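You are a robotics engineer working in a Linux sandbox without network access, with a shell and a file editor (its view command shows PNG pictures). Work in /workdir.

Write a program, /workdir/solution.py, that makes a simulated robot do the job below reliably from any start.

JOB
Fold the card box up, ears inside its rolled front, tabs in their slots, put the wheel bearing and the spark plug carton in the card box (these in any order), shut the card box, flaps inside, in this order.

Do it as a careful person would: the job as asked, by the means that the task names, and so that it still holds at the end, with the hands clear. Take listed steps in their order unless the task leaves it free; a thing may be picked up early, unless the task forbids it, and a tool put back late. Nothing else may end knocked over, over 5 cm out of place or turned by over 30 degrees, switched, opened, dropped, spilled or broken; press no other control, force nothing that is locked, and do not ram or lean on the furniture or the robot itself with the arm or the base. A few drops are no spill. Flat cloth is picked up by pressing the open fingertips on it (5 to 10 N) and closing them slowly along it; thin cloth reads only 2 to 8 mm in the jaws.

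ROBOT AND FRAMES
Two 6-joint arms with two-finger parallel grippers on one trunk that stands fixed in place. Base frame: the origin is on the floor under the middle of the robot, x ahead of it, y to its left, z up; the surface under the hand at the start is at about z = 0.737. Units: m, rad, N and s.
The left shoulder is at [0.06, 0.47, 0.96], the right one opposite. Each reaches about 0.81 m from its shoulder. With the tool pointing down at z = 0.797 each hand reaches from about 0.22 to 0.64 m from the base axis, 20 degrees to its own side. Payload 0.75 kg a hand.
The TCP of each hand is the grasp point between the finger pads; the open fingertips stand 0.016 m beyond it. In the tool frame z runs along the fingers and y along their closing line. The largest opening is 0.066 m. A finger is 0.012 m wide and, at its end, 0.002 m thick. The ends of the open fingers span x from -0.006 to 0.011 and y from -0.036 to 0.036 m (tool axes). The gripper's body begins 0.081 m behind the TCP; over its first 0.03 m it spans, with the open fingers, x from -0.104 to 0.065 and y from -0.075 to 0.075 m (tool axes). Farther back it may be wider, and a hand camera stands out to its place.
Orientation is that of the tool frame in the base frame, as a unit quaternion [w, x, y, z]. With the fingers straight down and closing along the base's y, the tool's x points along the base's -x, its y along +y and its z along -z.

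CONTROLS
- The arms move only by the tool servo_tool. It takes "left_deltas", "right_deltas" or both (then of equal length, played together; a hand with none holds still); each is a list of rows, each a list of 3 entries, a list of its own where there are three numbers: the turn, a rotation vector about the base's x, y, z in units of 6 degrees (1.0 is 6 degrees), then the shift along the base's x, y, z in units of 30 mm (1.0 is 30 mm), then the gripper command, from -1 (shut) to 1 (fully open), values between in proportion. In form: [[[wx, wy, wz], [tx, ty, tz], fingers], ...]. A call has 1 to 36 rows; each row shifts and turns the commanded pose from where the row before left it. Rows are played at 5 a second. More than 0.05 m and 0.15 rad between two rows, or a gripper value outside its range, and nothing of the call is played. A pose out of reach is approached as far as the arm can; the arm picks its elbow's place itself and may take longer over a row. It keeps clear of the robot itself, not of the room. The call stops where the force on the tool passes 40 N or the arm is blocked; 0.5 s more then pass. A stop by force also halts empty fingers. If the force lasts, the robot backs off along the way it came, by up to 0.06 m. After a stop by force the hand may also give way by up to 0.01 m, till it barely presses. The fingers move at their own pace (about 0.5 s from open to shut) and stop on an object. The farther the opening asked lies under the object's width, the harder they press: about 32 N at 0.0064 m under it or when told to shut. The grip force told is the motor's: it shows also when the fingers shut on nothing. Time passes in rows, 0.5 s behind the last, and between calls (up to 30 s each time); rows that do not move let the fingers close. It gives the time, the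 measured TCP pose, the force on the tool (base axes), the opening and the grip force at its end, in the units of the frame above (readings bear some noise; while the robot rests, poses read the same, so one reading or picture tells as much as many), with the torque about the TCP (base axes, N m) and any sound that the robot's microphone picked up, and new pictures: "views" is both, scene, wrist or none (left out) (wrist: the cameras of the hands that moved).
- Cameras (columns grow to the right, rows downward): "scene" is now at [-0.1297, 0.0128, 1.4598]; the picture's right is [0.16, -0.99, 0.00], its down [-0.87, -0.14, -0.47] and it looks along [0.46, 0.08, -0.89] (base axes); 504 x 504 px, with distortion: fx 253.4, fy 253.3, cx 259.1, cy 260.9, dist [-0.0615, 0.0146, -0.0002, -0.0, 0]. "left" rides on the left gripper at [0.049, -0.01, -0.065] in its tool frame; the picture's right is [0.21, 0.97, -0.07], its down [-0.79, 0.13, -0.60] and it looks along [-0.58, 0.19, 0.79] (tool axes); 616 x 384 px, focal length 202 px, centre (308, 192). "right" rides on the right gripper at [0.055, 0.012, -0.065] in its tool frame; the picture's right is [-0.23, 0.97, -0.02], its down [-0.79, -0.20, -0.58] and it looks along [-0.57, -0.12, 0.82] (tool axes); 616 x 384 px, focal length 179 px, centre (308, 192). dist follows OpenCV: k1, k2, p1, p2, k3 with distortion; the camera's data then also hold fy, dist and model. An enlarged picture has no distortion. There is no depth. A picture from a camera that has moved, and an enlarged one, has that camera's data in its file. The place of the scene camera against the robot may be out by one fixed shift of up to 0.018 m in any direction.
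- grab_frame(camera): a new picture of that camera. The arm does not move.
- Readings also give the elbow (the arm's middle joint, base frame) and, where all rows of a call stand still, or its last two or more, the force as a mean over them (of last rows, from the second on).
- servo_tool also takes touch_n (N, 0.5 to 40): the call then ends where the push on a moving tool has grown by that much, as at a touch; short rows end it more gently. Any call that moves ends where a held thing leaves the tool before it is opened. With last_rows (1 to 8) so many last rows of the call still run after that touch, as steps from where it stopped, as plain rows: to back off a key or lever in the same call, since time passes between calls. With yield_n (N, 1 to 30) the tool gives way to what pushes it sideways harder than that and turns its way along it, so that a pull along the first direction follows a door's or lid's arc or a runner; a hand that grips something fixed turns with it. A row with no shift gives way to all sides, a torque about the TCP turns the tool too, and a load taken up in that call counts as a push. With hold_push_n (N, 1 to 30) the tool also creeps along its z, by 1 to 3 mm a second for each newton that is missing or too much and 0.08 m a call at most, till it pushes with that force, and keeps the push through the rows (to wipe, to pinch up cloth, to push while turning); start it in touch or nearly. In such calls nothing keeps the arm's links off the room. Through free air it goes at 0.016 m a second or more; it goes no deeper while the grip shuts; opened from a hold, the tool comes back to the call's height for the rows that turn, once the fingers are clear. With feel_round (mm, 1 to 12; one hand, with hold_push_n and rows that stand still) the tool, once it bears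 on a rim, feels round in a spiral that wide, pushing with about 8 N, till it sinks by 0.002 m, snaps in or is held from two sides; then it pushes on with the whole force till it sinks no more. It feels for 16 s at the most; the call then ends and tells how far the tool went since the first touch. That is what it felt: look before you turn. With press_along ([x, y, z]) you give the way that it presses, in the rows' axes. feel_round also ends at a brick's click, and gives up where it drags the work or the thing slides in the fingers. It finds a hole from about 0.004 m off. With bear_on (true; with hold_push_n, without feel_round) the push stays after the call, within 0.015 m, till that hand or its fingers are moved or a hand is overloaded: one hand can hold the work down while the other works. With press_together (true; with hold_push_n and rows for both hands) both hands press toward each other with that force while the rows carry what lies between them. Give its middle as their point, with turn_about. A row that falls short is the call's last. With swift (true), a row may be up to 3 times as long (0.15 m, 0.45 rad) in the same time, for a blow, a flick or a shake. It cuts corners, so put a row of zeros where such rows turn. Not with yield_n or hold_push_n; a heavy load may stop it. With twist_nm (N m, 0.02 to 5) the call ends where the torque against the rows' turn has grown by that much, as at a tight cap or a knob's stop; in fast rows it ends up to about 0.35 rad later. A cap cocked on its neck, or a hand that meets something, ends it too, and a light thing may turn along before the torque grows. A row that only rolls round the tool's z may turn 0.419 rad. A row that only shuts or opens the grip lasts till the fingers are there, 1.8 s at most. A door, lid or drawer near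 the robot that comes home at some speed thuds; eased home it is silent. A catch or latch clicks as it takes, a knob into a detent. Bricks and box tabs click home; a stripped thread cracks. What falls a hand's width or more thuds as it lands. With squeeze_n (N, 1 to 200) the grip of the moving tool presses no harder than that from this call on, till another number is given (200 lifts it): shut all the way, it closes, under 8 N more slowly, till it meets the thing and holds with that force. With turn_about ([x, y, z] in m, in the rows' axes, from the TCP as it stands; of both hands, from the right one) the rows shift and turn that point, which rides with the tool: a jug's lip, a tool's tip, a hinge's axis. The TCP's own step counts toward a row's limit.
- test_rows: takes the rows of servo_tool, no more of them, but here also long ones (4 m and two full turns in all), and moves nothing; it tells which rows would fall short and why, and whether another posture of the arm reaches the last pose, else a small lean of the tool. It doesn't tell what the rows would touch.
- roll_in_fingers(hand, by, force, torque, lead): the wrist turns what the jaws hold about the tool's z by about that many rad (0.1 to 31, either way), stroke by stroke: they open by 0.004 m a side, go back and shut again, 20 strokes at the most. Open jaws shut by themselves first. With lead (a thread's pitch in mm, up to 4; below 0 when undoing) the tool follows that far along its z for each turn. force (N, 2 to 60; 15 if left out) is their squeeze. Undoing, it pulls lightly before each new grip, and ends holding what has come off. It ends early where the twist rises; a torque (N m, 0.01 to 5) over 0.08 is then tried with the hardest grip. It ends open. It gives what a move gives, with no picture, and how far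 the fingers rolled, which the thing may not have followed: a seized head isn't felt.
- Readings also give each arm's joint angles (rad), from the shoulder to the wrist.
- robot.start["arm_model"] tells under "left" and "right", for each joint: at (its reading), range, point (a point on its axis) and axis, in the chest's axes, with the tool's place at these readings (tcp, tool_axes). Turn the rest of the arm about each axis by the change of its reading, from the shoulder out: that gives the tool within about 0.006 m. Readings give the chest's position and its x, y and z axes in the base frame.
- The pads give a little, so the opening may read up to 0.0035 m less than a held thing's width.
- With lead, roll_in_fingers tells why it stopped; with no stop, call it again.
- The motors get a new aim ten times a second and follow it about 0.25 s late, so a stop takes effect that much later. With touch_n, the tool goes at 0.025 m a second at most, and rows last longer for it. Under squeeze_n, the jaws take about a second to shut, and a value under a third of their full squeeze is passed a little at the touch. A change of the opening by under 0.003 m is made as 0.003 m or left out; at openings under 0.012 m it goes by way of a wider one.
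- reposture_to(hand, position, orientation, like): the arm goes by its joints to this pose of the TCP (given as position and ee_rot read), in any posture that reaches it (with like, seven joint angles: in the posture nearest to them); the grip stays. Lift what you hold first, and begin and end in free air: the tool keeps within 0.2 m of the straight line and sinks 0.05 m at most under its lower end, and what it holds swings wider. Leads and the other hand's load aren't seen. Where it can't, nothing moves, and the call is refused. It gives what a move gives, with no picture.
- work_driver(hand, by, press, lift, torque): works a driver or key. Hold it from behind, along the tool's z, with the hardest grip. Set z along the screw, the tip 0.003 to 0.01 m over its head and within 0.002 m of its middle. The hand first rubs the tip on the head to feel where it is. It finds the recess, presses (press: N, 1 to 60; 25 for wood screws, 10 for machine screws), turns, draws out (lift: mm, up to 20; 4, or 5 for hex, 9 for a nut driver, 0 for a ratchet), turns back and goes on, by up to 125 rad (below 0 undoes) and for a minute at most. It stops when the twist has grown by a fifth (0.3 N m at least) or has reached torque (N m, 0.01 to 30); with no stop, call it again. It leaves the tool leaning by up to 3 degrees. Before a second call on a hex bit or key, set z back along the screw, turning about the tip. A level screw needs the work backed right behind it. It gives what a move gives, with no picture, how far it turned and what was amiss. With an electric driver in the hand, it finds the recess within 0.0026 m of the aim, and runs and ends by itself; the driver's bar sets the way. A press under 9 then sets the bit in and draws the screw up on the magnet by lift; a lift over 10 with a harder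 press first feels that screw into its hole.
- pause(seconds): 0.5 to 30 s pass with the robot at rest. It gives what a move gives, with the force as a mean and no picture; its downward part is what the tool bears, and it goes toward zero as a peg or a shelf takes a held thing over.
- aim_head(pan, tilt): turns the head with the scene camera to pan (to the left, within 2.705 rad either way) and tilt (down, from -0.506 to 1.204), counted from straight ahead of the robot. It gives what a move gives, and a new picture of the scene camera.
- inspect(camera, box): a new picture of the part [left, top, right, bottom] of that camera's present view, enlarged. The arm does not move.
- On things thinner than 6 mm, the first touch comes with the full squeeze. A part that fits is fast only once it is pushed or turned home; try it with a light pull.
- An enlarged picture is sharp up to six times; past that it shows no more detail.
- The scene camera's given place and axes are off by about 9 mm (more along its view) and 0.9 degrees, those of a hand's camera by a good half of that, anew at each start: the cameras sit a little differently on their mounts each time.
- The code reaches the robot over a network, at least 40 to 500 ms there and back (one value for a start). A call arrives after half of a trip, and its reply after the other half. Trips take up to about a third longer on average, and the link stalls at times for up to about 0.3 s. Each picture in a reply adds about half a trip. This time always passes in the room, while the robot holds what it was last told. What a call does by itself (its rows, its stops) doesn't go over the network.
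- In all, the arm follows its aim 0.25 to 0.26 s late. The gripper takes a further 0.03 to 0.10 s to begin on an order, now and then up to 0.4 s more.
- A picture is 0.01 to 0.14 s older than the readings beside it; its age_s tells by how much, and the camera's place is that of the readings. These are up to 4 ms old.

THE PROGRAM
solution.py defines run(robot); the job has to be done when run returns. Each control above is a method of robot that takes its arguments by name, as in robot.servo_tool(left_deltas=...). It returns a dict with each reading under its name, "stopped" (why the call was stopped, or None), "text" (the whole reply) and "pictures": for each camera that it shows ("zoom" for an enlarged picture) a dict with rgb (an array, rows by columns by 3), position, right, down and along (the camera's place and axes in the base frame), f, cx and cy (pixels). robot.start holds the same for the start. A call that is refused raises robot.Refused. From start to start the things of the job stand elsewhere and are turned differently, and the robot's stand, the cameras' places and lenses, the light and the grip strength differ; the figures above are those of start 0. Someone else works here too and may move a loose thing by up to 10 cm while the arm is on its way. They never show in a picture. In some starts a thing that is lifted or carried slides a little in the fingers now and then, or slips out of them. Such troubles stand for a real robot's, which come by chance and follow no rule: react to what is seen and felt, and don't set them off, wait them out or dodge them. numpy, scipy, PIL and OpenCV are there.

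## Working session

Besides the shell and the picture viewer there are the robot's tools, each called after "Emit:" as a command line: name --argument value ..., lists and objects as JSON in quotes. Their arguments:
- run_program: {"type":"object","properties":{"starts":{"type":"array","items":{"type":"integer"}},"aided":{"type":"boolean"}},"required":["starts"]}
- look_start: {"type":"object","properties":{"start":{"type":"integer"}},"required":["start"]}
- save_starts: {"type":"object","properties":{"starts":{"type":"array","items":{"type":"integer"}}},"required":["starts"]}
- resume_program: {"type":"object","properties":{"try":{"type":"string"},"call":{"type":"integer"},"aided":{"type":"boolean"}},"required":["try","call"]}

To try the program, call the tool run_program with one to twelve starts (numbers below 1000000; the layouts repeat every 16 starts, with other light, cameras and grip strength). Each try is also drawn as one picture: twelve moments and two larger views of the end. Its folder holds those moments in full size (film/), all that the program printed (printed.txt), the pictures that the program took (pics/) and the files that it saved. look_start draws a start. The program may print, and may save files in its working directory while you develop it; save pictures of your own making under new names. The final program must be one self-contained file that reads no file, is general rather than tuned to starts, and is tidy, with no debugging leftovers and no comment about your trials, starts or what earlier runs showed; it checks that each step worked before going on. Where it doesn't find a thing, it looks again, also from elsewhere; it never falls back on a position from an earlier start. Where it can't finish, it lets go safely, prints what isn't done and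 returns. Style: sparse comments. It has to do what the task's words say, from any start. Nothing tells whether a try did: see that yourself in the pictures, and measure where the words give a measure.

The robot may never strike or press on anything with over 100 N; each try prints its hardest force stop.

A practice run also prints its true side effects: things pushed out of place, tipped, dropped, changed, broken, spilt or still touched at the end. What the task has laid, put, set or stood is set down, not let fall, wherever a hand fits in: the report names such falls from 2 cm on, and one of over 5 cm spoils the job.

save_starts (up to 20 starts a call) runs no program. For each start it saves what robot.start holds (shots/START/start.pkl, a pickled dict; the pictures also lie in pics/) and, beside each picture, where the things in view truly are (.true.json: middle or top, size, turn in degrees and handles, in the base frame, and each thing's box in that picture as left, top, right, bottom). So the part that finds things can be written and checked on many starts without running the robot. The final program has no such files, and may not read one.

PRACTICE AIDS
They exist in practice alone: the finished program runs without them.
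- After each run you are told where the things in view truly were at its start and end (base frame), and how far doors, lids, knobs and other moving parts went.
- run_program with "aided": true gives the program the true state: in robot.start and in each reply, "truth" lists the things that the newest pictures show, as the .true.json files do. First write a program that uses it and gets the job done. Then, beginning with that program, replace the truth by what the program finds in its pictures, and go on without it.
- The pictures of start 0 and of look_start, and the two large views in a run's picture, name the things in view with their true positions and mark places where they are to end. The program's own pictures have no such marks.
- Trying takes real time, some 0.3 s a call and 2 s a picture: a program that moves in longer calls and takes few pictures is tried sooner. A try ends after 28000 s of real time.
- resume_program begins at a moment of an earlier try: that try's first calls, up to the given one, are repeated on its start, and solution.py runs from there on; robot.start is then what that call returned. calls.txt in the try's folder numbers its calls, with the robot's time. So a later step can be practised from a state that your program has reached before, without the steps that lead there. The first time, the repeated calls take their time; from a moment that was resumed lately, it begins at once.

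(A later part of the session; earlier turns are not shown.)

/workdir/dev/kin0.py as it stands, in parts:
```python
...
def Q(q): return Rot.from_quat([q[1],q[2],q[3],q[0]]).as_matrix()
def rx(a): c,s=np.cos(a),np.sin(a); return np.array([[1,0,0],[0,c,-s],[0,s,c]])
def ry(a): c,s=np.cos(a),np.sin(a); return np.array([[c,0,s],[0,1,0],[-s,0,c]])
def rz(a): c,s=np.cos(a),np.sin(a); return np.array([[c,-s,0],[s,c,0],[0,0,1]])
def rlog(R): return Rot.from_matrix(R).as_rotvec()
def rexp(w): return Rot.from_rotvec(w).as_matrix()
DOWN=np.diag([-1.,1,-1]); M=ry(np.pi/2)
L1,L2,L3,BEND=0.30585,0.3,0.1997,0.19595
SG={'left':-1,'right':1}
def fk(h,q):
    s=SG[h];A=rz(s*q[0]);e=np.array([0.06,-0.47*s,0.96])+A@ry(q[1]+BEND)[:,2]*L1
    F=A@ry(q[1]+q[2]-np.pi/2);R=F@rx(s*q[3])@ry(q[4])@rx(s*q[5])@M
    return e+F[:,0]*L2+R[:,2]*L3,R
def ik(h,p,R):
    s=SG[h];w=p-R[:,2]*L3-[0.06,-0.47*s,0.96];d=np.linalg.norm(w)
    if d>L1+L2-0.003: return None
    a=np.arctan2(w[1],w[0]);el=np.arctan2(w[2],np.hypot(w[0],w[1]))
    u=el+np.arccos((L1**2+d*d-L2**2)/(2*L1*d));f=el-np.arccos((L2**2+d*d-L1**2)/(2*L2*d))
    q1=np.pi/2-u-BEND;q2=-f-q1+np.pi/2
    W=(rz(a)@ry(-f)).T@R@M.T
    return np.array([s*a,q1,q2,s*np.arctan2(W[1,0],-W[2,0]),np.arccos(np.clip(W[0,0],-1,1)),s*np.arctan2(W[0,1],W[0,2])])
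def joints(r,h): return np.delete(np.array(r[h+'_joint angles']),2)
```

Emit:
run_program --starts '[4]' --aided true

```text
start 4: the program ran to its end; ended at 161 s after 50 calls; force stops 0; side effects: none; picture: runs/005_start4/film.png
truly, at the start (base frame, m): card box middle [0.429, 0.053, 0.75], turned 9.0 degrees; wheel bearing middle [0.288, -0.159, 0.758], turned -100.0 degrees; card box inside top [0.429, 0.055, 0.752], turned 9.0 degrees; spark plug carton middle [0.452, -0.195, 0.759], turned -25.0 degrees; card box left back ear middle [0.31, 0.13, 0.75], turned to 0.0 degrees (shut 90.0, open 0.0); card box left side middle [0.325, 0.036, 0.75], turned to -0.0 degrees (shut 90.0, open 0.0); card box back wall middle [0.414, 0.148, 0.75], turned to -0.0 degrees (shut 90.0, open 0.0); card box left lid wing middle [0.305, 0.225, 0.75], turned to 0.0 degrees (shut 90.0, open 0.0); card box lid middle [0.399, 0.237, 0.75], turned to -0.0 degrees (shut 90.0, open 0.0); card box left front ear middle [0.341, -0.06, 0.75], turned to -0.0 degrees (shut 90.0, open 0.0); card box front wall middle [0.444, -0.041, 0.75], turned to -0.0 degrees (shut 90.0, open 0.0); card box inner wall middle [0.453, -0.095, 0.75], turned to 0.0 degrees (shut 90.0, open 0.0); card box right back ear middle [0.518, 0.164, 0.75], turned to 0.0 degrees (shut 90.0, open 0.0); card box right side middle [0.533, 0.07, 0.75], turned to -0.0 degrees (shut 90.0, open 0.0); blue fuse middle [0.473, -0.405, 0.777], turned -82.0 degrees; card box wall top middle [0.449, -0.068, 0.75], turned to -0.0 degrees (shut 90.0, open 0.0)
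truly, at the end (base frame, m): card box middle [0.429, 0.053, 0.75], turned 9.0 degrees; wheel bearing middle [0.288, -0.159, 0.758], turned -100.0 degrees; card box inside top [0.429, 0.055, 0.752], turned 9.0 degrees; spark plug carton middle [0.452, -0.195, 0.759], turned -25.0 degrees; blue fuse middle [0.473, -0.405, 0.777], turned -82.0 degrees; red fuse middle [0.48, -0.451, 0.777], turned -82.0 degrees; polishing arbor middle [0.458, 0.588, 0.792], turned -91.0 degrees; green fuse middle [0.533, -0.396, 0.777], turned -82.0 degrees; yellow fuse middle [0.54, -0.442, 0.777], turned -82.0 degrees; felt wheel middle [0.546, 0.586, 0.784], turned -91.0 degrees; card box lid flap middle [0.385, 0.322, 0.75], turned to 0.0 degrees (shut 90.0, open 0.0); arbor holder middle [0.55, 0.586, 0.768], turned -91.0 degrees; fuse rack middle [0.567, -0.414, 0.76], turned -82.0 degrees; orange fuse middle [0.594, -0.387, 0.777], turned -82.0 degrees; brown fuse middle [0.601, -0.433, 0.777], turned -82.0 degrees; steel flange middle [0.612, 0.548, 0.786], turned -91.0 degrees
truly, parts that move: card box left back ear turns from 90 (shut) to 0 (open) degrees: 0 at the start, 0 to 0 on the way, 0 at the end; card box left side turns from 90 (shut) to 0 (open) degrees: -0 at the start, -0 to -0 on the way, -0 at the end; card box back wall turns from 90 (shut) to 0 (open) degrees: -0 at the start, -0 to -0 on the way, -0 at the end; card box left lid wing turns from 90 (shut) to 0 (open) degrees: 0 at the start, 0 to 0 on the way, 0 at the end; card box lid turns from 90 (shut) to 0 (open) degrees: -0 at the start, -0 to -0 on the way, -0 at the end; card box left front ear turns from 90 (shut) to 0 (open) degrees: -0 at the start, -0 to -0 on the way, -0 at the end; card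 box front wall turns from 90 (shut) to 0 (open) degrees: -0 at the start, -0 to -0 on the way, -0 at the end; card box inner wall turns from 90 (shut) to 0 (open) degrees: 0 at the start, 0 to 0 on the way, 0 at the end
] [ -0.9  -0.8 -16. ] None 123.2
cal r [  2  -6  12 -13   2  -4] [ 1  1 -1 -1  1  1] [ 0.3 -2.7  0.7] None 126.7
cal r [ -6  50 -30  26  22 -17] [-1 -1  1  1 -1 -1] [ -1.4   1.3 -19.8] None 132.2
cal r [  4 -26  30  -4 -19  -3] [-1  1  1  1 -1  1] [-2.4 -1.   5.3] None 136.5
cal r [  5 -20  32 -11 -20   2] [-1  1 -1  1  1 -1] [-1.9 -0.6  0.9] None 138.6
cal r [-8 29  3 12  4 -2] [ 1 -1 -1 -1  1 -1] [  0.7  -2.8 -17.7] None 141.7
cal r [-10  39  -5  21   6 -13] [ 1 -1  1 -1 -1 -1] [  0.4  -2.5 -21.1] None 143.6
cal r [  1  21  16  19  -9 -17] [-1 -1  1 -1 -1  1] [ -5.3  -3.5 -16. ] None 145.9
cal r [ -4  -5   3  22  13 -14] [-1  1 -1  1  1 -1] [-2.8 -1.1  1.5] None 148.6
cal r [-11  39 -18  47  30 -42] [ 1 -1  1 -1 -1 -1] [ -1.7  -6.8 -21.3] None 151.5
cal r [ -5  10 -14  25  23 -22] [-1  1 -1  1  1  1] [-2.6 -0.6 -2.6] None 154.0
 r [ -5  28 -58  25  41 -14] [ 0  1 -1 -1  1  1] [-2.1  0.7 -0.8] None 155.6
 r [ -1  20 -18  14   5 -11] [-1 -1  1 -1  1  1] [ 4.2  3.6 -0.1] None 160.5



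............................................................................................................................................................................................................................................................................................................................................................................................................................................................................................................................................................................................................................................................................................................................................................................................................................................................................................................................................................................................................................................................................................................................................................................................................................................................................................................................................................................................................................................................................................................................................................
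```

```bash
cd /workdir; head -30 runs/005_start4/printed.txt
```

```text
 l [-12  21 -28  21  23 -18] [-1 -1  1 -1  1 -1] [3.7 0.  2.7] None 4.4
 r [ -1  14 -12   9   6  -4] [-1 -1  1  1  1 -1] [ 2.3  1.8 -0.5] None 7.0
cal l [ -3 -20  28   0 -10  -9] [ 1  1 -1 -1  1  1] [-0.3  4.5  2. ] None 12.3
cal l [ -4 -13   5  14   5 -11] [-1  1  1  1 -1 -1] [-1.2  0.4  5.3] None 15.3
cal l [  1  32 -15   8  -1   0] [-1 -1  1  1  1  1] [  2.6  -3.4 -10. ] None 18.7
cal l [ -8  15  -9  16  15 -18] [ 1 -1  1 -1 -1  1] [-0.9  1.7 -4.4] None 20.9
cal l [ -7   5  -6  16  23 -16] [-1 -1  1  1 -1 -1] [-1.4 -0.1 -0.3] None 23.1
cal l [-15 -13   4  26  15 -27] [ 1  1 -1 -1  1  1] [-1.1  2.9  5.4] None 25.6
cal l [ -3 -17  17   5  -7  -6] [ 1  1 -1 -1  1  1] [-0.8  2.5  2.9] None 28.2
cal l [ -8  45 -38  18  48 -11] [-1 -1  1  1 -1 -1] [ 0.1 -0.5 -7.9] None 31.9
cal l [ -8  40 -38  15  56  -7] [-1 -1  1  1 -1 -1] [-0.1 -0.4 -4.2] None 33.9
cal l [ -9  14 -40  22  46 -20] [ 1  1 -1 -1  1  1] [-0.2  0.8  3.6] None 36.8
cal l [ -1  52 -43  10  49  -8] [-1 -1  1  1 -1 -1] [ -0.9  -1.  -11.7] None 38.8
cal l [ -3 -21   3   9   2  -9] [-1  1  1  1 -1  1] [ 0.2 -0.7  7.9] None 43.5
cal l [-10  23 -56  23  59 -23] [ 1  1 -1 -1  1 -1] [0.6 1.7 3.4] None 48.0
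cal l [-2 22 -9  2  4 -8] [ 1 -1  1  1 -1  1] [ 1.5 -0.5 -7. ] None 53.0
cal l [  0 -11   5  -3   0  -8] [-1  1 -1  1  1 -1] [0.3 0.1 4.3] None 55.2
cal l [ -8  28 -28  35  48 -34] [-1 -1  1  1 -1 -1] [-2.5  1.  -6.2] None 59.7
cal l [ -5 -18  13   8  -4  -7] [ 1  1 -1  1  1  1] [-0.9  1.8  4.4] None 63.6
cal l [-12  33 -34  22  45 -21] [-1 -1  1  1 -1 -1] [ 1.8 -0.8 -2.7] None 67.1
cal l [ -8   6 -18  13  42  -2] [ 1  1 -1  1  1 -1] [-1.6  2.2  3.6] None 69.6
cal l [ -8  26  -5  19   2 -26] [ 1 -1  1 -1 -1  1] [ -0.2   2.2 -12.5] None 73.3
cal l [ 4 11 -4 -8  8  3] [-1 -1  1  1 -1  1] [-1.5 -0.3 -4.2] None 76.8
cal l [-15  -5   5  23   6  -6] [ 1  1 -1 -1  1 -1] [0.8 3.1 2. ] None 79.9
 l [-11   6  -7  16   9 -10] [ 0 -1 -1 -1  1  1] [ 1.7  1.4 -0.2] None 81.6
 l [ -7  20 -28  21  25  -9] [-1 -1  1 -1  1 -1] [ 3.6 -1.7  3.1] None 85.8
cal r [-14  -6 -12  45  29 -41] [ 1  1 -1 -1 -1 -1] [-1.3 -3.9  3.5] None 90.5
cal r [ -7  -3   5  27  16 -20] [-1  1 -1  1  1 -1] [-2.4 -3.1 -0.7] None 92.5
cal r [-11  44 -24  38  34 -33] [ 1 -1  1 -1 -1 -1] [ -1.3  -4.8 -19.6] None 94.8
cal r [ -6  -7   7  15   5 -10] [-1  1 -1  1  1  1] [-1.2 -1.7  1.2] None 98.1
```

```bash
cd /workdir; cat > dev/a1.py <<'E'
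import sys;sys.path.insert(0,'dev')
from kin0 import *
np.set_printoptions(suppress=True,precision=1,linewidth=200)
s,L=pickle.load(open('runs/005_start4/log.pkl','rb'))
prev={h:(np.array(s[h+'_position']),Q(s[h+'_ee_rot'])) for h in SG}
for tag,h,q0,q1,r in L[:40]:
    p,R=fk(h,joints(r,h));pm,Rm=np.array(r[h+'_position']),Q(r[h+'_ee_rot']);pc,Rc=fk(h,q1);p0,R0=fk(h,q0)
    pc2=prev[h][0]+pc-p0;Rc2=Rc@R0.T@prev[h][1]
    print(h[0],'fk',(p-pm)*1000,np.round(np.linalg.norm(rlog(R@Rm.T))*1000),'| cmd',(pm-pc)*1000,np.round(rlog(Rm@Rc.T)*1000),'| rebased',(pm-pc2)*1000,np.round((joints(r,h)-ik(h,pc2,Rc2))*1000),np.sign(q1-q0).astype(int)[1:3])
    prev[h]=(pm,Rm)
E
python3 dev/a1.py
```

```text
l fk [-0.2 -0.2 -0. ] 4.0 | cmd [3.7 0.  2.7] [-22.   8.  -4.] | rebased [3.7 0.  2.7] [-12.  21. -28.  21.  23. -18.] [-1  1]
r fk [-0.1  0.4  0.3] 2.0 | cmd [ 2.3  1.8 -0.5] [6. 8. 2.] | rebased [ 2.3  1.8 -0.5] [ -1.  14. -12.   9.   6.  -4.] [-1  1]
l fk [ 0.2 -0.   0.3] 1.0 | cmd [-0.3  4.5  2. ] [-1.  2. -8.] | rebased [-4.   4.5 -0.7] [  9. -12.  26. -16.   3.  10.] [ 1 -1]
l fk [0.3 0.2 0.1] 1.0 | cmd [-1.2  0.4  5.3] [-12.   9.  -2.] | rebased [-0.8 -4.1  3.3] [  1.   3. -19.  12.  11.   3.] [1 1]
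l fk [-0.2  0.   0.1] 1.0 | cmd [  2.6  -3.4 -10. ] [ 0. 17.  1.] | rebased [  3.8  -3.8 -15.3] [  5.  48. -23.  -2.   0.   2.] [-1  1]
l fk [ 0.3 -0.   0.4] 2.0 | cmd [-0.9  1.7 -4.4] [ 7. 23.  1.] | rebased [-3.5  5.1  5.6] [ -7. -23.  10.   3.  22.  -9.] [-1  1]
l fk [-0.2 -0.1 -0.1] 3.0 | cmd [-1.4 -0.1 -0.3] [-7. 19. -3.] | rebased [-0.5 -1.9  4.2] [ -4. -11.   1.  31.   8. -25.] [-1  1]
l fk [ 0.1  0.3 -0.5] 3.0 | cmd [-1.1  2.9  5.4] [-16.  16.   3.] | rebased [0.4 3.  5.7] [-12. -20.  14.  13.  -5. -23.] [ 1 -1]
l fk [0.4 0.2 0.4] 1.0 | cmd [-0.8  2.5  2.9] [-6.  2. -3.] | rebased [ 0.3 -0.4 -2.5] [  3.  14. -15.  -9.  15.  -2.] [ 1 -1]
l fk [0.1 0.2 0. ] 2.0 | cmd [ 0.1 -0.5 -7.9] [10. 56. -0.] | rebased [  0.9  -2.9 -10.8] [ -3.  50. -36.  15.  34.  -3.] [-1  1]
l fk [-0.1 -0.1  0.1] 3.0 | cmd [-0.1 -0.4 -4.2] [ 0. 59. -0.] | rebased [-0.2  0.1  3.7] [-4. -5. -6.  9. 12.  1.] [-1  1]
l fk [-0.2 -0.   0.4] 3.0 | cmd [-0.2  0.8  3.6] [ 5. 35. 10.] | rebased [-0.1  1.1  7.8] [  1. -40.  43.  -3. -31. -13.] [ 1 -1]
l fk [0.2 0.  0.5] 2.0 | cmd [ -0.9  -1.  -11.7] [35. 49.  9.] | rebased [ -0.7  -1.7 -15.4] [ 3. 33. -1.  2. -7.  6.] [-1  1]
l fk [0.  0.  0.5] 1.0 | cmd [ 0.2 -0.7  7.9] [-17.  -5.  -1.] | rebased [ 1.1  0.2 19.6] [ 13. -13. -47. -32.  87.  23.] [1 1]
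l fk [-0.4 -0.2 -0.7] 1.0 | cmd [0.6 1.7 3.4] [13. 36.  7.] | rebased [ 0.4  2.5 -4.5] [-6. 14. -9.  9. 12. -6.] [ 1 -1]
l fk [-0.2 -0.3  0.1] 3.0 | cmd [ 1.5 -0.5 -7. ] [19. 11. -3.] | rebased [  0.9  -2.2 -10.4] [  5.  53. -40.  -4.  45.   4.] [-1  1]
l fk [-0.1  0.5 -0.5] 4.0 | cmd [0.3 0.1 4.3] [-5. -7. -9.] | rebased [-1.2  0.6 11.3] [  2. -41.  28.  -3. -14.  -0.] [ 1 -1]
l fk [0.2 0.2 0.1] 2.0 | cmd [-2.5  1.  -6.2] [18. 52.  1.] | rebased [ -2.7   0.9 -10.5] [ -2.  36. -22.  17.  35.  -7.] [-1  1]
l fk [-0.1  0.4  0.1] 3.0 | cmd [-0.9  1.8  4.4] [-12.  -2.   5.] | rebased [ 1.6  0.8 10.5] [ 15.  -7. -28. -48.  47.  39.] [ 1 -1]
l fk [-0.1  0.2  0.4] 3.0 | cmd [ 1.8 -0.8 -2.7] [ 2. 46. -4.] | rebased [ 2.6 -2.6 -7.1] [ -3.  37. -24.  11.  21. -13.] [-1  1]
l fk [-0.5  0.2 -0.5] 2.0 | cmd [-1.6  2.2  3.6] [ 2. 33.  6.] | rebased [-3.3  3.   6.3] [ -9. -35.  41.  19. -21.  -9.] [ 1 -1]
l fk [-0.  -0.2  0. ] 1.0 | cmd [ -0.2   2.2 -12.5] [20. 28. -7.] | rebased [  1.4  -0.1 -16.1] [  1.  55. -38.  -1.  35. -17.] [-1  1]
l fk [-0.1  0.   0.4] 2.0 | cmd [-1.5 -0.3 -4.2] [12.  9. -7.] | rebased [-1.4 -2.4  8.3] [ 25. -22. -11. -71.  21.  96.] [-1  1]
l fk [-0.3  0.1 -0.6] 3.0 | cmd [0.8 3.1 2. ] [-14.  16.  10.] | rebased [2.3 3.4 6.1] [-23.  -7.  -3.  38.  13. -10.] [ 1 -1]
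l fk [ 0.  -0.1 -0. ] 1.0 | cmd [ 1.7  1.4 -0.2] [-8. 15.  0.] | rebased [ 0.9 -1.7 -2.2] [  4.  11. -12.  -6.   4.  -7.] [-1 -1]
l fk [-0.3 -0.  -0.1] 5.0 | cmd [ 3.6 -1.7  3.1] [-22.   8.  -0.] | rebased [ 1.9 -3.1  3.3] [  8.   9. -19.   6.  19.   5.] [-1  1]
r fk [ 0.4 -0.4 -0.5] 1.0 | cmd [-1.3 -3.9  3.5] [-6. 35. -4.] | rebased [-3.6 -5.7  4. ] [-13. -21.  11.  43.  12. -33.] [ 1 -1]
r fk [-0.2  0.   0.2] 2.0 | cmd [-2.4 -3.1 -0.7] [-0. 28.  3.] | rebased [-1.1  0.7 -4.1] [  5.   0.  14.  -8. -20.   8.] [ 1 -1]
r fk [ 0.3 -0.6 -0.2] 1.0 | cmd [ -1.3  -4.8 -19.6] [-40.  50.  -7.] | rebased [  1.1  -1.7 -19. ] [ -7.  43. -18.  13.   8. -15.] [-1  1]
r fk [ 0.3 -0.1  0.5] 2.0 | cmd [-1.2 -1.7  1.2] [ 4. 15.  2.] | rebased [ 0.1  3.1 20.8] [ 20. -13. -47. -50.  52.  36.] [ 1 -1]
r fk [-0.4  0.1  0.3] 2.0 | cmd [ -0.4  -3.7 -21.8] [-32.  50.  -2.] | rebased [  0.9  -2.  -23. ] [ -8.  46. -11.  18.   8.  -8.] [-1  1]
r fk [ 0.2 -0.   0.1] 1.0 | cmd [-0.5 -2.4  0.7] [ 5. 22.  5.] | rebased [-0.2  1.4 22.5] [ 10. -40.   6. -29.  11.   0.] [ 1 -1]
r fk [ 0.2 -0.1  0.4] 2.0 | cmd [-2.2 -1.6  1.5] [ -3. -11.  -4.] | rebased [-1.7  0.8  0.8] [  9.   7. -27. -38.  26.  36.] [1 1]
r fk [-0.  -0.4 -0.2] 3.0 | cmd [  0.5  -3.3 -23.6] [-27.  29.   1.] | rebased [  2.7  -1.8 -25.1] [-12.  59. -34.  22.  20. -18.] [-1 -1]
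r fk [0.3 0.2 0.3] 1.0 | cmd [-0.7 -0.7  0.7] [-14.  30.   5.] | rebased [-1.2  2.6 24.3] [ -12.   19. -124.   56.  100.  -36.] [ 1 -1]
r fk [-0.7  0.  -0. ] 1.0 | cmd [ -1.2  -5.  -23.7] [-31.  29.   5.] | rebased [ -0.5  -4.3 -24.3] [  4.  47. -10. -12.  19.   9.] [-1  1]
r fk [ 0.1 -0.   0.5] 1.0 | cmd [-1.8 -1.8  1.6] [ 1. -9. 12.] | rebased [-0.6  3.2 25.3] [ 19. -23. -32. -47.  44.  11.] [ 1 -1]
r fk [-0.1 -0.3 -0.3] 1.0 | cmd [ -0.9  -0.8 -16. ] [-24.  20.  -1.] | rebased [  0.9   1.1 -17.6] [ -1.  45. -20.   1.  19.  10.] [-1  1]
r fk [0.1 0.3 0.4] 1.0 | cmd [ 0.3 -2.7  0.7] [-14.  -9.   5.] | rebased [ 1.3 -1.9 16.7] [ 11. -10. -26. -43.  43. -14.] [ 1 -1]
r fk [ 0.3 -0.1 -0.2] 1.0 | cmd [ -1.4   1.3 -19.8] [-29.  45.  -0.] | rebased [ -1.8   3.9 -20.5] [  1.  70. -60.  17.  46.  -4.] [-1  1]
```

```bash
cd /workdir; cat > dev/a2.py <<'E'
import sys;sys.path.insert(0,'dev')
from kin0 import *
import cv2
from scipy.optimize import least_squares
from scipy.ndimage import map_coordinates
np.set_printoptions(suppress=True,precision=1,linewidth=200)
HALF=np.array([(0,291),(60,291),(71,252),(76.8,252),(76.8,244.6),(115.4,229.4),(115.4,168.7),(108,153),(100.3,140.7),(91.5,131.6),(83.8,126.8),(76.8,125.5),(76.8,119.5),(80.3,119.5),(83.7,122.8),(116.4,122.8),(126.2,102.9),(126.2,68),(127.6,68),(127.6,-68),(126.2,-68),(126.2,-108),(116,-127.2),(83.7,-127.2),(81.8,-119.4),(77.7,-119.4),(74.7,-171),(61.4,-171),(60,-174),(29,-174),(27.3,-171),(0,-171)])
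def samples(HALF,step=4,idx=None):
    P=[];T=[];I=[]
    for sg in (1,-1):
        for i,(a,b) in enumerate(zip(HALF*[sg,1],(HALF*[sg,1])[1:])):
            l=np.linalg.norm(b-a)
            if l<8.5: continue
            n=int((l-3)/step)+1;t=(b-a)/l
            for k in range(n): P.append(a+t*(2+(l-4)*(k+.5)/n));T.append(np.array([-t[1],t[0]])*sg);I.append(i+100*(sg<0))
    return np.c_[P,np.zeros(len(P))]/1000,np.c_[T,np.zeros(len(P))],np.array(I)
P,N,I=samples(HALF)
def proj(pic,C,t,X):
    d=(X-t)@C;return d[...,:2]/d[...,2:]*pic['f']+[pic['cx']-.5,pic['cy']-.5],d[...,2]
def measure(pic,g,C,t,rng,TH=0.003):
    X=P.copy()
    u,z=proj(pic,C,t,X);T=np.cross(N,[0,0,1]);u2,_=proj(pic,C,t,X+T*1e-3);u3,_=proj(pic,C,t,X+N*1e-3)
    d=u2-u;n=np.c_[-d[:,1],d[:,0]];n/=np.linalg.norm(n,axis=1)[:,None];n*=np.sign(((u3-u)*n).sum(1))[:,None]
    s=np.arange(-rng-3,rng+3.01,.5);S=u[:,None]+n[:,None]*s[None,:,None]
    H,W=g.shape
    v=map_coordinates(g,[S[...,1],S[...,0]],order=1,mode='nearest')
    gr=v[:,:-2]-v[:,2:];k=gr[:,5:-5].argmax(1)+5;r=np.arange(len(k))
    a,b,c=gr[r,k-1],gr[r,k],gr[r,k+1];off=s[k+1]+0.25*(a-c)/np.minimum(a-2*b+c,-1e-6)
    vin,vout=v[r,k-4],v[r,k+6]
    ok=(z>0.02)&(u[:,0]>4)&(u[:,0]<W-5)&(u[:,1]>4)&(u[:,1]<H-5)&(vin>1.3*vout)&(vout>0.25*vin)&(np.abs(off)<rng)&(vin>80)
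    return ok,u+n*off[:,None],n
def fit(pic,C,t,rngs=(25,12,5,3,2)):
    g=cv2.GaussianBlur(pic['rgb'].astype('f4')@np.array([.5,.5,0],'f4'),(0,0),0.7)
    for rng in rngs:
        ok,e,n=measure(pic,g,C,t,rng)
        f=lambda x:((proj(pic,rexp(x[:3])@C,t+x[3:]*.1,P[ok])[0]-e[ok])*n[ok]).sum(1)
        r=least_squares(f,np.zeros(6),loss='cauchy',f_scale=max(rng/8,0.3));C=rexp(r.x[:3])@C;t=t+r.x[3:]*.1
    return C,t,ok,e,n,r.fun
if __name__=='__main__':
    s,L=pickle.load(open(sys.argv[1]+'/log.pkl','rb'))
    c=np.array(eval(sys.argv[2]));B=rz(np.radians(float(sys.argv[3])))
    out=[];ims=[];RES=[]
    for tag,h,q0,q1,r in L:
        if tag!='cal': continue
        pic=r['pictures'][h];C0=np.c_[pic['right'],pic['down'],pic['along']];t0=pic['position']
        C,t,ok,e,n,res=fit(pic,B.T@C0,B.T@(t0-c))
        u,_=proj(pic,C,t,P);u3,_=proj(pic,C,t,P+N*1e-3);sc=((u3-u)*n).sum(1)
        RES.append(np.c_[I[ok],-res/sc[ok],(((t-P)*N).sum(1)/t[2])[ok]])
        C=B@C;t=B@t+c
        pm,Rm=np.array(r[h+'_position']),Q(r[h+'_ee_rot']);E=C@C0.T
        pt=t+E@(pm-t0)
        print(h[0],ok.sum(),'%.2f %.2f'%(np.median(np.abs(res)),np.mean(np.abs(res)<.7)),'tcp',(pt-pm)*1000,'rot',np.degrees(rlog(E)),'tool',np.degrees(Rm.T@rlog(E)),'q',joints(r,h))
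        out.append((h,joints(r,h),np.sign(q1-q0),pm,Rm,pt,E@Rm,ok.sum(),np.mean(np.abs(res)<.7)))
        im=pic['rgb'].copy()
        for p in e[ok]: cv2.circle(im,(int(round(p[0])),int(round(p[1]))),1,(0,255,0))
        ims.append(im)
    pickle.dump(out,open(sys.argv[1]+'/cal.pkl','wb'))
    np.save('v/res.npy',np.vstack(RES))
    cv2.imwrite('v/a.png',np.vstack([np.hstack(ims[i:i+2]) for i in (0,24)])[...,::-1])
E
python3 dev/a2.py runs/005_start4 "[0.429,0.053,0.7515]" 9.26
```

```text
l 264 0.10 1.00 tcp [ 10.   11.6 -10.3] rot [ 1.7 -0.5  0.9] tool [-1.9 -0.3 -0.5] q [ 1.1  0.6  1.  -0.3  1.5  1.1]
l 151 0.22 0.97 tcp [  8.8   7.1 -14.1] rot [ 2.  -0.2 -0. ] tool [-1.2  1.7  0.2] q [ 0.9  0.7  1.1 -0.1  1.2 -0.2]
l 196 0.20 0.99 tcp [ -4.    5.3 -13.7] rot [ 2.6  1.1 -0.2] tool [-2.4  1.2 -0.9] q [0.4 0.5 1.3 0.2 1.7 0.4]
l 106 0.15 0.99 tcp [  6.4   6.3 -12.8] rot [ 1.7  1.7 -0.3] tool [-1.4  2.   0.4] q [ 0.6  0.2  2.  -0.   0.8  0.5]
l 262 0.18 0.97 tcp [  6.   -1.7 -16. ] rot [ 1.   2.1 -1.3] tool [0.2 2.6 0.6] q [ 0.5 -0.   2.3  0.5  0.6 -0.3]
l 200 0.20 0.88 tcp [  6.5   4.8 -13.5] rot [ 2.4  0.6 -0.3] tool [-1.1  2.2  0.2] q [ 0.7  0.4  1.7  0.   1.  -0.2]
l 253 0.13 1.00 tcp [ 12.1  10.2 -11.1] rot [ 1.8 -0.3  0.8] tool [-1.9  0.3 -0.4] q [ 1.1  0.6  1.1 -0.3  1.4  0.9]
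l 259 0.21 0.98 tcp [  4.6   0.8 -15.2] rot [ 2.5  0.5 -0.1] tool [ 0.8  2.4 -0.2] q [ 0.5  0.4  1.5  0.   1.4 -1.1]
l 320 0.19 0.97 tcp [  3.2  -2.6 -16.4] rot [ 2.2  1.2 -0.4] tool [ 1.3  2.1 -0. ] q [ 0.3  0.2  1.7  0.2  1.3 -1.4]
l 198 0.24 0.94 tcp [ 11.1   4.1 -12.1] rot [2.3 0.1 0.7] tool [ 1.4  1.9 -0.5] q [ 0.9  0.8  1.  -0.3  1.6 -1.2]
l 270 0.23 0.95 tcp [  4.3  -0.7 -12.9] rot [ 2.9 -1.   0.4] tool [ 1.8  2.4 -0.6] q [ 0.8  0.5  1.4 -0.3  1.5 -1.7]
l 118 0.10 1.00 tcp [ 5.8  8.8 -9.6] rot [2.5 0.5 0.3] tool [-2.1  1.4 -0.4] q [ 0.8  0.6  1.5 -0.1  1.3  0.4]
l 168 0.20 0.89 tcp [  9.7   0.  -12.8] rot [ 2.4 -0.4  0.7] tool [ 1.6  1.9 -0.4] q [ 1.   0.9  0.8 -0.3  1.5 -1.4]
l 290 0.17 0.97 tcp [ 11.8  10.3 -10.8] rot [1.9 0.1 0.4] tool [-1.9  0.4 -0.1] q [ 1.   0.2  1.6 -0.2  1.3  1. ]
l 98 0.16 1.00 tcp [ 3.2 11.4 -7.3] rot [2.4 0.1 0.1] tool [-2.4 -0.1 -0.3] q [ 0.8  0.6  1.4 -0.2  1.4  1. ]
l 198 0.10 0.99 tcp [ 10.8  -1.8 -14. ] rot [ 2.1  0.5 -0.2] tool [0.9 1.9 0.5] q [ 0.7  0.3  1.9 -0.1  0.8 -1. ]
l 134 0.12 0.99 tcp [  4.9   8.5 -13.3] rot [ 2.   0.7 -0.3] tool [-1.8  1.1  0.3] q [0.7 0.4 1.6 0.  1.1 0.5]
l 310 0.20 0.95 tcp [  8.6  -1.  -16.9] rot [ 2.   1.2 -0.2] tool [1.2 2.1 0.1] q [ 0.5  0.   1.9  0.1  1.1 -1.1]
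l 212 0.18 0.95 tcp [  3.   -3.2 -15.1] rot [ 2.6  0.7 -0.3] tool [ 2.   1.8 -0.2] q [ 0.6  0.6  1.4  0.1  1.3 -1.6]
l 185 0.12 0.96 tcp [16.1  9.2 -8.7] rot [1.5 0.  0.2] tool [-1.   1.1  0.3] q [ 1.1  0.5  1.4 -0.4  1.1  0.4]
l 131 0.17 1.00 tcp [  0.8   2.3 -16.2] rot [ 1.2  1.6 -1.1] tool [-1.6  1.5  0.7] q [0.6 0.2 2.1 0.3 0.7 0.6]
l 210 0.16 0.96 tcp [  7.1   5.6 -18.5] rot [ 1.9  1.  -0.2] tool [-0.6  2.1 -0.1] q [ 0.7  0.4  1.3  0.2  1.4 -0.1]
r 316 0.13 1.00 tcp [6.2 5.4 2.1] rot [ 1.  -0.9 -0.8] tool [ 1.1 -0.2  1.1] q [ 1.1  0.4  1.5 -0.4  1.  -0.7]
r 201 0.12 0.96 tcp [4.4 5.1 1.2] rot [ 0.2 -0.9 -1.2] tool [1.  0.2 1.1] q [ 0.9  0.8  1.  -0.1  1.  -0.9]
r 200 0.16 0.97 tcp [3.1 7.  1.9] rot [ 0.9 -0.6 -0.8] tool [0.8 0.1 1.1] q [ 1.   0.7  1.3 -0.4  1.  -1.2]
r 201 0.16 1.00 tcp [ 5.8 -0.4 -0.9] rot [-0.2 -1.8 -1.4] tool [ 1.8 -0.4  1.4] q [ 0.9  0.9  0.8 -0.   1.4 -0.3]
r 204 0.13 0.97 tcp [4.2 5.7 0.4] rot [ 0.2 -0.5 -1.2] tool [0.8 0.3 1. ] q [ 0.9  0.6  1.2  0.1  1.  -1.1]
r 183 0.19 0.99 tcp [ 5.9 -0.2  1.1] rot [ 0.6 -1.6 -1.1] tool [ 1.6 -0.6  1.1] q [ 1.   0.9  0.8 -0.2  1.2 -0.3]
r 132 0.13 0.98 tcp [ 1.  -5.5 -4.3] rot [-1.3  0.  -1.1] tool [ 1.2 -0.7  1. ] q [0.9 0.9 0.9 0.4 1.  0.9]
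r 200 0.18 0.97 tcp [ 8.9 -1.   4.2] rot [ 0.4 -1.1 -1.2] tool [ 1.  -0.5  1.3] q [ 1.2  0.9  0.8 -0.3  1.4  0. ]
r 177 0.11 0.98 tcp [2.6 5.3 1.2] rot [ 0.7 -0.9 -1.7] tool [1.  0.5 1.7] q [ 1.   1.1  0.4 -0.1  1.4 -1.2]
r 210 0.15 1.00 tcp [ 7.9 -1.2  5. ] rot [ 0.5 -1.1 -1.1] tool [ 1.  -0.7  1.2] q [ 1.2  0.8  0.9 -0.3  1.2  0.2]
r 119 0.16 1.00 tcp [ 2.3 -4.4  3.4] rot [-0.6 -1.7 -1.5] tool [ 0.9 -1.5  1.6] q [ 1.1  1.   0.6 -0.3  1.5  1.1]
r 283 0.14 0.99 tcp [ 7.2 -4.1 -1.7] rot [-0.8 -0.7 -1.5] tool [ 1.3 -0.5  1.2] q [0.9 0.5 1.3 0.1 1.1 0.4]
r 169 0.15 1.00 tcp [ 0.3 -2.7  3.4] rot [-0.4 -1.  -2.1] tool [ 0.5 -1.4  1.8] q [ 1.2  1.   0.7 -0.5  1.5  1.9]
r 297 0.18 1.00 tcp [6.8 4.7 1.6] rot [ 0.8 -1.3 -1.3] tool [1.2 0.1 1.6] q [ 1.1  0.7  1.  -0.3  1.4 -0.8]
r 118 0.12 0.97 tcp [ 2.9 -5.2  0.1] rot [-0.6 -1.3 -1.1] tool [ 0.9 -1.3  0.9] q [ 0.9  0.8  1.1 -0.1  1.1  0.9]
r 179 0.15 0.98 tcp [ 2.  -6.4 -3.7] rot [-1.6 -0.8 -1.5] tool [ 1.3 -1.3  1.5] q [0.8 0.8 0.8 0.3 1.5 0.9]
r 242 0.17 1.00 tcp [ 8.9 -1.5  0.7] rot [-0.3 -1.3 -1.7] tool [ 1.3 -0.3  1.7] q [ 1.   0.8  0.7 -0.1  1.6  0.1]
r 220 0.18 1.00 tcp [ 8.6 -0.8  1.1] rot [ 0.5 -1.5 -1.3] tool [ 1.3 -0.6  1.4] q [ 1.1  0.7  0.9 -0.2  1.4 -0.2]
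r 248 0.11 0.99 tcp [ 6.6 -0.3  2.6] rot [ 0.2 -1.  -1. ] tool [ 0.9 -0.6  0.8] q [ 1.   0.5  1.6 -0.3  0.7  0.4]
r 205 0.15 1.00 tcp [ 5.7  1.  -1. ] rot [ 0.1 -1.2 -1.4] tool [ 1.4 -0.1  1.2] q [ 0.9  0.7  1.   0.   1.2 -0.6]
r 182 0.10 0.98 tcp [3.  6.5 3.3] rot [ 1.1 -0.6 -0.7] tool [ 1.  -0.1  1.1] q [ 1.1  0.7  1.3 -0.5  0.9 -0.9]
r 169 0.08 1.00 tcp [5.7 3.2 0.4] rot [ 0.3 -0.6 -1.6] tool [1.1 0.1 1.4] q [ 1.   0.9  0.7  0.   1.2 -0.8]
```

View /workdir/v/a.png

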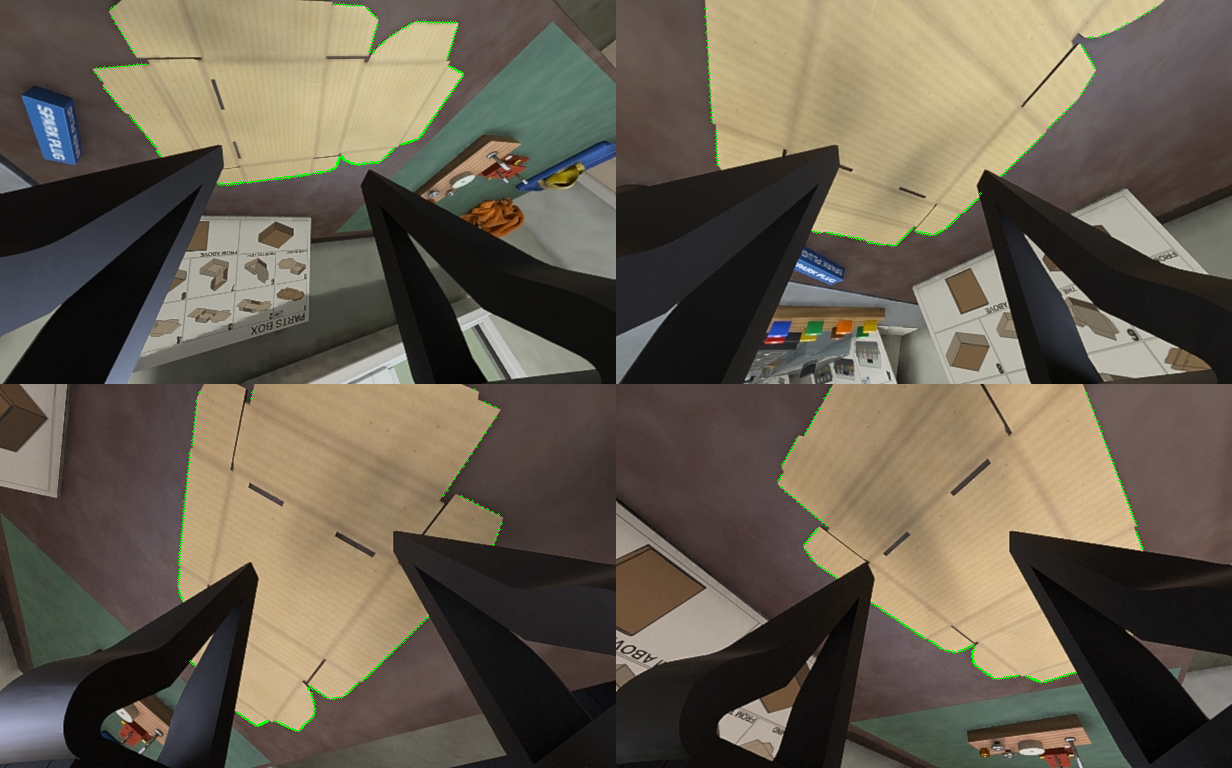

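```bash
cd /workdir; cat > dev/a3.py <<'E'
import sys;sys.path.insert(0,'dev')
from a2 import *
np.set_printoptions(suppress=True,precision=2,linewidth=200)
res=np.load('v/res.npy')
for i in range(len(HALF)-1):
    m=[(res[:,0]==i+k)&(np.abs(res[:,1])<2) for k in (0,100)]
    if m[0].sum(): print(i,HALF[i],HALF[i+1],[round(float(np.median(res[k,1])),2) for k in m])
D=pickle.load(open(sys.argv[1]+'/cal.pkl','rb'))
def frames(h,q):
    s=SG[h];A=rz(s*q[0]);o=np.array([0.06,-0.47*s,0.96]);e=o+A@ry(q[1]+BEND)[:,2]*L1
    F=A@ry(q[1]+q[2]-np.pi/2);G=F@rx(s*q[3]);R=G@ry(q[4])@rx(s*q[5])@M;w=e+F[:,0]*L2
    return np.array([o,o,e,w,w,w]),np.array([s*A[:,2],A[:,1],A[:,1],s*F[:,0],G[:,1],s*R[:,2]]),w+R[:,2]*L3,R
def grav(h,q):
    O,A,p,R=frames(h,q)
    ms=[(1,0.8,O[1]+(O[2]-O[1])*.7),(2,.8,O[2]+(O[3]-O[2])*.35),(3,.32,O[2]+(O[3]-O[2])*.83),(4,.41,O[3]+R[:,2]*.047),(5,.7,p+R@[-.02,0,-.1])]
    t=np.zeros(6)
    for j,m,c in ms:
        for k in range(j+1): t[k]+=A[k]@np.cross(c-O[k],[0,0,-9.81*m])
    return t
for h in SG:
    d=[x for x in D if x[0]==h]
    G=np.array([grav(h,x[1]) for x in d])
    for name,use in (('off+cam',range(12)),('+grav',range(18)),('+sign g',range(24)),('+dir',list(range(18))+list(range(24,30))),('all',range(30))):
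        use=list(use)
        def f(y,pr=True):
            x=np.zeros(30);x[use]=y;o=[]
            for (_,q,sg,pm,Rm,pt,Rt,n,_),g in zip(d,G):
                q=ik(h,pm,Rm)
                p,R=fk(h,q+(x[:6]+x[12:18]*g+x[18:24]*np.tanh(g/.03)+x[24:30]*sg)/1000);p=p+R@x[6:9]/1000;R=R@rexp(x[9:12]/1000)
                o+=[(p+R[:,2]*.08-pt-Rt[:,2]*.08)*1000,rlog(R@Rt.T)*200]
            return np.concatenate(o+([y/30] if pr else []))
        r=least_squares(f,np.zeros(len(use)));e=f(r.x,False).reshape(-1,6)
        print(h,name,np.sqrt((e**2).mean(0)));print(r.x.reshape(-1,6).round(1).tolist())
E
python3 dev/a3.py runs/005_start4
```

```text
0 [  0. 291.] [ 60. 291.] [-0.24, -0.12]
1 [ 60. 291.] [ 71. 252.] [0.15, 0.03]
4 [ 76.8 244.6] [115.4 229.4] [-0.29, -0.06]
5 [115.4 229.4] [115.4 168.7] [0.35, 0.14]
6 [115.4 168.7] [108. 153.] [0.12, -0.08]
7 [108. 153.] [100.3 140.7] [-0.09, -0.39]
8 [100.3 140.7] [ 91.5 131.6] [0.04, -0.28]
9 [ 91.5 131.6] [ 83.8 126.8] [0.18, 0.06]
14 [ 83.7 122.8] [116.4 122.8] [-0.02, 0.11]
15 [116.4 122.8] [126.2 102.9] [-0.15, -0.13]
16 [126.2 102.9] [126.2  68. ] [-0.13, -0.14]
18 [127.6  68. ] [127.6 -68. ] [0.24, 0.16]
20 [126.2 -68. ] [ 126.2 -108. ] [-0.25, -0.16]
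21 [ 126.2 -108. ] [ 116.  -127.2] [-0.44, -0.25]
22 [ 116.  -127.2] [  83.7 -127.2] [-0.25, 0.08]
25 [  77.7 -119.4] [  74.7 -171. ] [0.33, 0.14]
26 [  74.7 -171. ] [  61.4 -171. ] [-0.3, 0.04]
28 [  60. -174.] [  29. -174.] [-0.25, -0.06]
30 [  27.3 -171. ] [   0. -171.] [-0.14, -0.12]
left off+cam [1.51 1.45 1.35 0.95 1.2  0.5 ]
[[4.4, 14.1, -23.8, -26.4, 35.4, 6.2], [-2.2, 6.8, 14.6, 3.7, 8.3, -6.2]]
left +grav [1.23 1.11 1.02 1.11 1.25 0.43]
[[3.3, 31.3, -40.1, -24.8, 31.4, 5.4], [-1.7, 6.5, 12.9, 3.4, 9.6, -5.4], [0.0, -1.4, 3.7, -18.9, 2.9, 4.2]]
left +sign g [1.2  1.13 0.98 1.11 1.25 0.42]
[[3.1, 15.9, -22.1, -24.4, 31.2, 5.3], [-1.7, 6.6, 12.9, 2.9, 9.9, -5.3], [0.0, -1.5, 4.6, -22.4, 15.5, 0.5], [-0.0, 15.9, -22.1, 0.7, -2.3, 0.5]]
left +dir [1.   1.   0.97 1.05 1.21 0.58]
[[3.4, 34.2, -41.5, -24.4, 29.1, 5.6], [-1.5, 6.6, 12.0, 3.2, 9.9, -5.6], [-0.0, -1.6, 4.2, -20.3, -3.2, 3.1], [-2.3, 0.0, -0.1, -0.9, -0.6, -0.4]]
left all [1.   1.   0.93 1.05 1.2  0.58]
[[3.3, 17.4, -22.6, -24.0, 28.7, 5.5], [-1.4, 6.6, 12.0, 2.7, 10.2, -5.4], [0.0, -1.7, 5.1, -24.5, 8.5, 1.1], [-0.0, 17.4, -22.6, 0.7, -2.1, 0.2], [-2.3, -0.1, -0.3, -1.0, -0.6, -0.3]]
right off+cam [0.76 0.88 0.91 0.45 0.84 0.51]
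[[5.0, 0.7, -2.5, -18.6, 1.9, 16.6], [-2.4, -5.9, 0.8, 8.0, -8.7, 16.6]]
right +grav [0.79 0.75 0.81 0.47 0.81 0.54]
[[4.6, 9.3, -28.0, -17.6, 0.7, 16.2], [-2.5, -5.9, 0.7, 8.8, -9.2, 16.2], [-0.0, -0.7, 5.0, -0.3, 8.0, 0.1]]
right +sign g [0.78 0.68 0.81 0.51 0.82 0.55]
[[4.6, 5.3, -15.9, -17.5, -0.1, 16.1], [-2.5, -5.9, 0.6, 9.0, -9.5, 16.1], [0.0, -0.8, 5.7, 1.4, 4.7, -1.6], [0.0, 5.3, -15.9, -0.3, 1.9, 0.2]]
right +dir [0.72 0.76 0.76 0.46 0.8  0.54]
[[4.4, 12.7, -30.0, -17.5, 0.1, 16.1], [-2.5, -5.8, 0.3, 8.8, -9.1, 16.1], [-0.0, -0.9, 5.5, 0.1, 6.9, 5.5], [-0.6, 0.5, 0.2, -0.2, 0.2, -0.6]]
right all [0.72 0.67 0.76 0.51 0.8  0.56]
[[4.2, 7.0, -16.9, -17.2, -0.9, 16.1], [-2.6, -5.9, 0.3, 9.2, -9.5, 16.1], [0.0, -1.0, 6.1, 0.0, 3.0, 0.2], [0.0, 7.0, -16.9, 0.1, 2.6, 0.8], [-0.7, 0.5, 0.3, -0.3, 0.3, -0.7]]
```

```bash
cd /workdir; cat >> dev/kin0.py <<'E'
def frames(h,q):
    s=SG[h];A=rz(s*q[0]);o=np.array([0.06,-0.47*s,0.96]);e=o+A@ry(q[1]+BEND)[:,2]*L1
    F=A@ry(q[1]+q[2]-np.pi/2);G=F@rx(s*q[3]);R=G@ry(q[4])@rx(s*q[5])@M;w=e+F[:,0]*L2
    return np.array([o,o,e,w,w,w]),np.array([s*A[:,2],A[:,1],A[:,1],s*F[:,0],G[:,1],s*R[:,2]]),w+R[:,2]*L3,R
def grav(h,q):
    O,A,p,R=frames(h,q)
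    ms=[(1,0.8,O[1]+(O[2]-O[1])*.7),(2,.8,O[2]+(O[3]-O[2])*.35),(3,.32,O[2]+(O[3]-O[2])*.83),(4,.41,O[3]+R[:,2]*.047),(5,.7,p+R@[-.02,0,-.1])]
    t=np.zeros(6)
    for j,m,c in ms:
        for k in range(j+1): t[k]+=A[k]@np.cross(c-O[k],[0,0,-9.81*m])
    return t
E
cat > dev/a4.py <<'E'
import sys;sys.path.insert(0,'dev')
from kin0 import *
from scipy.optimize import least_squares
np.set_printoptions(suppress=True,precision=1,linewidth=200)
s,L=pickle.load(open('runs/005_start4/log.pkl','rb'))
for H in SG:
    D=[x for x in L if x[1]==H]
    G=np.array([grav(H,x[3]) for x in D]);S=np.array([np.tanh((x[3]-x[2])/.03) for x in D])
    TQ=[]
    for x in D:
        O,A,p,R=frames(H,joints(x[4],H));TQ.append((A*(np.cross(p-O,x[4][H+'_wrist_force'])+x[4][H+'_moment'])).sum(1))
    TQ=np.array(TQ)
    def err(x):
        o=[]
        for tag,h,q0,q1,r in D:
            pc,Rc=fk(h,q1);o.append(joints(r,h)-ik(h,pc+x[:3]/1000,Rc@rexp(x[3:]/1000)))
        return np.array(o)*1000
    def f(x,show=False):
        e=err(x);o=[]
        for j in range(6):
            A=np.c_[G[:,j],TQ[:,j]];k=np.linalg.lstsq(A,e[:,j],rcond=1e-6)[0];o.append(e[:,j]-A@k)
            if show: print(j,k,np.std(o[-1]))
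        return np.concatenate(o)
    r=least_squares(f,np.zeros(6));print(H,r.x, Q(s[H+'_ee_rot'])@rexp(r.x[3:]/1000)[:,2]*1000);f(r.x,True)
    if H=='right':
        for e,g,sg,t in zip(err(r.x),G,S,TQ): print(e.round(),g[1:],sg.round(),t)
E
python3 dev/a4.py
```

```text
left [  3.5  -1.1   7.8  16.5 -13.9  -1.6] [    5.9    -6.5 -1000. ]
0 [ 0.  -0.2] 3.289903018294352
1 [ 1.6 -7.6] 17.36291919892381
2 [2.7 2.4] 5.684384887094645
3 [10.3 -0.5] 3.771675558416055
4 [15.1 -1.4] 5.191127096618363
5 [47.5 -5.2] 4.688247154492979Traceback (most recent call last):
  File "/workdir/dev/a4.py", line 24, in <module>
    r=least_squares(f,np.zeros(6));print(H,r.x, Q(s[H+'_ee_rot'])@rexp(r.x[3:]/1000)[:,2]*1000);f(r.x,True)
    return func(*args, **kwargs)
    result = trf(vector_fun.fun, vector_fun.jac, x0, f0, J0, lb, ub, ftol, xtol,
                 gtol, max_nfev, x_scale, loss_function, tr_solver,
                 tr_options.copy(), verbose, callback=callback_wrapped)
    return trf_no_bounds(
        fun, jac, x0, f0, J0, ftol, xtol, gtol, max_nfev, x_scale,
        loss_function, tr_solver, tr_options, verbose, callback=callback)
    f_new = fun(x_new)
    self._update_fun()
    ~~~~~~~~~~~~~~~~^^
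    self.f = self.fun_wrapped(xp_copy(self.x))
             ~~~~~~~~~~~~~~~~^^^^^^^^^^^^^^^^^
    return np.atleast_1d(self.fun(x))
                         ~~~~~~~~^^^
    return self.f(x, *self.args, **self.kwargs)
           ~~~~~~^^^^^^^^^^^^^^^^^^^^^^^^^^^^^^
  File "/workdir/dev/a4.py", line 19, in f
    e=err(x);o=[]
  File "/workdir/dev/a4.py", line 16, in err
    pc,Rc=fk(h,q1);o.append(joints(r,h)-ik(h,pc+x[:3]/1000,Rc@rexp(x[3:]/1000)))
                            ~~~~~~~~~~~^~~~~~~~~~~~~~~~~~~~~~~~~~~~~~~~~~~~~~~~
TypeError: unsupported operand type(s) for -: 'float' and 'NoneType'
```

```bash
cd /workdir; cat dev/kin0.py - > solution.py <<'E'
LOG=[]
np.set_printoptions(suppress=True,precision=1,linewidth=200)
def run(robot):
    s=robot.start
    cmd={}
    def rep(tag,h,r):
        q=ik(h,*cmd[h]);O,A,p,R=frames(h,joints(r,h));tq=(A*(np.cross(p-O,r[h+'_wrist_force'])+r[h+'_moment'])).sum(1)
        r.pop('truth',None);LOG.append((tag,h,cmd[h],r))
        print('%-9s'%tag,h[0],np.round((joints(r,h)-q)*1000).astype(int),(np.array(r[h+'_position'])-cmd[h][0])*1000,np.array(r[h+'_wrist_force']),tq[:3],r['stopped'] or '',r['clock'])
    def post(h,p,R=DOWN):
        q=Rot.from_matrix(R).as_quat();cmd[h]=(np.array(p),R)
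        rep('post',h,robot.reposture_to(hand=h,position=p,orientation=[q[3],q[0],q[1],q[2]]))
    def mv(h,d,n,hold=0,**kw):
        d=np.array(d)/1000;cmd[h]=(cmd[h][0]+d,cmd[h][1])
        r=robot.servo_tool(**{h+'_deltas':[[[0,0,0],(d/n/.03).tolist(),-1]]*n+[[[0,0,0],[0,0,0],-1]]*hold},**kw)
        rep(','.join(str(int(v)) for v in d*1000),h,r);return r
    post('left',[0.33,0.52,1.05])
    h='right'
    post(h,[0.37,-0.16,0.90])
    rep('pause',h,robot.pause(seconds=2))
    mv(h,[0,0,0],3)
    for d,n in (([0,0,30],3),([0,0,0],5),([0,0,30],10),([0,0,-5],1),([0,0,-5],1),([0,0,-5],1),([0,0,-5],1),([0,0,-10],1),([0,0,-30],3),([0,0,-30],10),([0,0,0],5),([0,0,5],1),([0,0,5],1),([0,0,5],1),([0,0,5],1),([0,0,10],1),([30,30,0],3),([30,30,0],3),([0,150,0],8),([0,0,-50],5),([0,0,50],5),([0,0,0],10),([0,0,-50],5),([30,-30,0],5),([-30,30,0],5),([0,-150,0],8),([-60,-60,0],8)):
        mv(h,d,n)
    mv(h,[0,0,-70],7)
    for i in range(7): mv(h,[0,0,-5],1)
    rep('pause',h,robot.pause(seconds=2))
    r=mv('left',[0,0,20],5);rep('other',h,r)
    mv(h,[0,0,0],3)
    for i in range(7): mv(h,[0,0,5],1)
    mv(h,[0,0,30],3)
    r=mv(h,[0,0,-70],20,touch_n=5);print(r['text'][:300])
    mv(h,[0,0,70],7);mv(h,[0,0,-30],3)
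    post(h,[0.37,-0.16,0.90]);post(h,[0.37,-0.16,0.85]);post(h,[0.37,-0.16,0.85]);mv(h,[0,0,-30],3)
    pickle.dump((s,LOG),open('log.pkl','wb'))
    print(' '*1600+'.')
E
```

```text
(no output)
```

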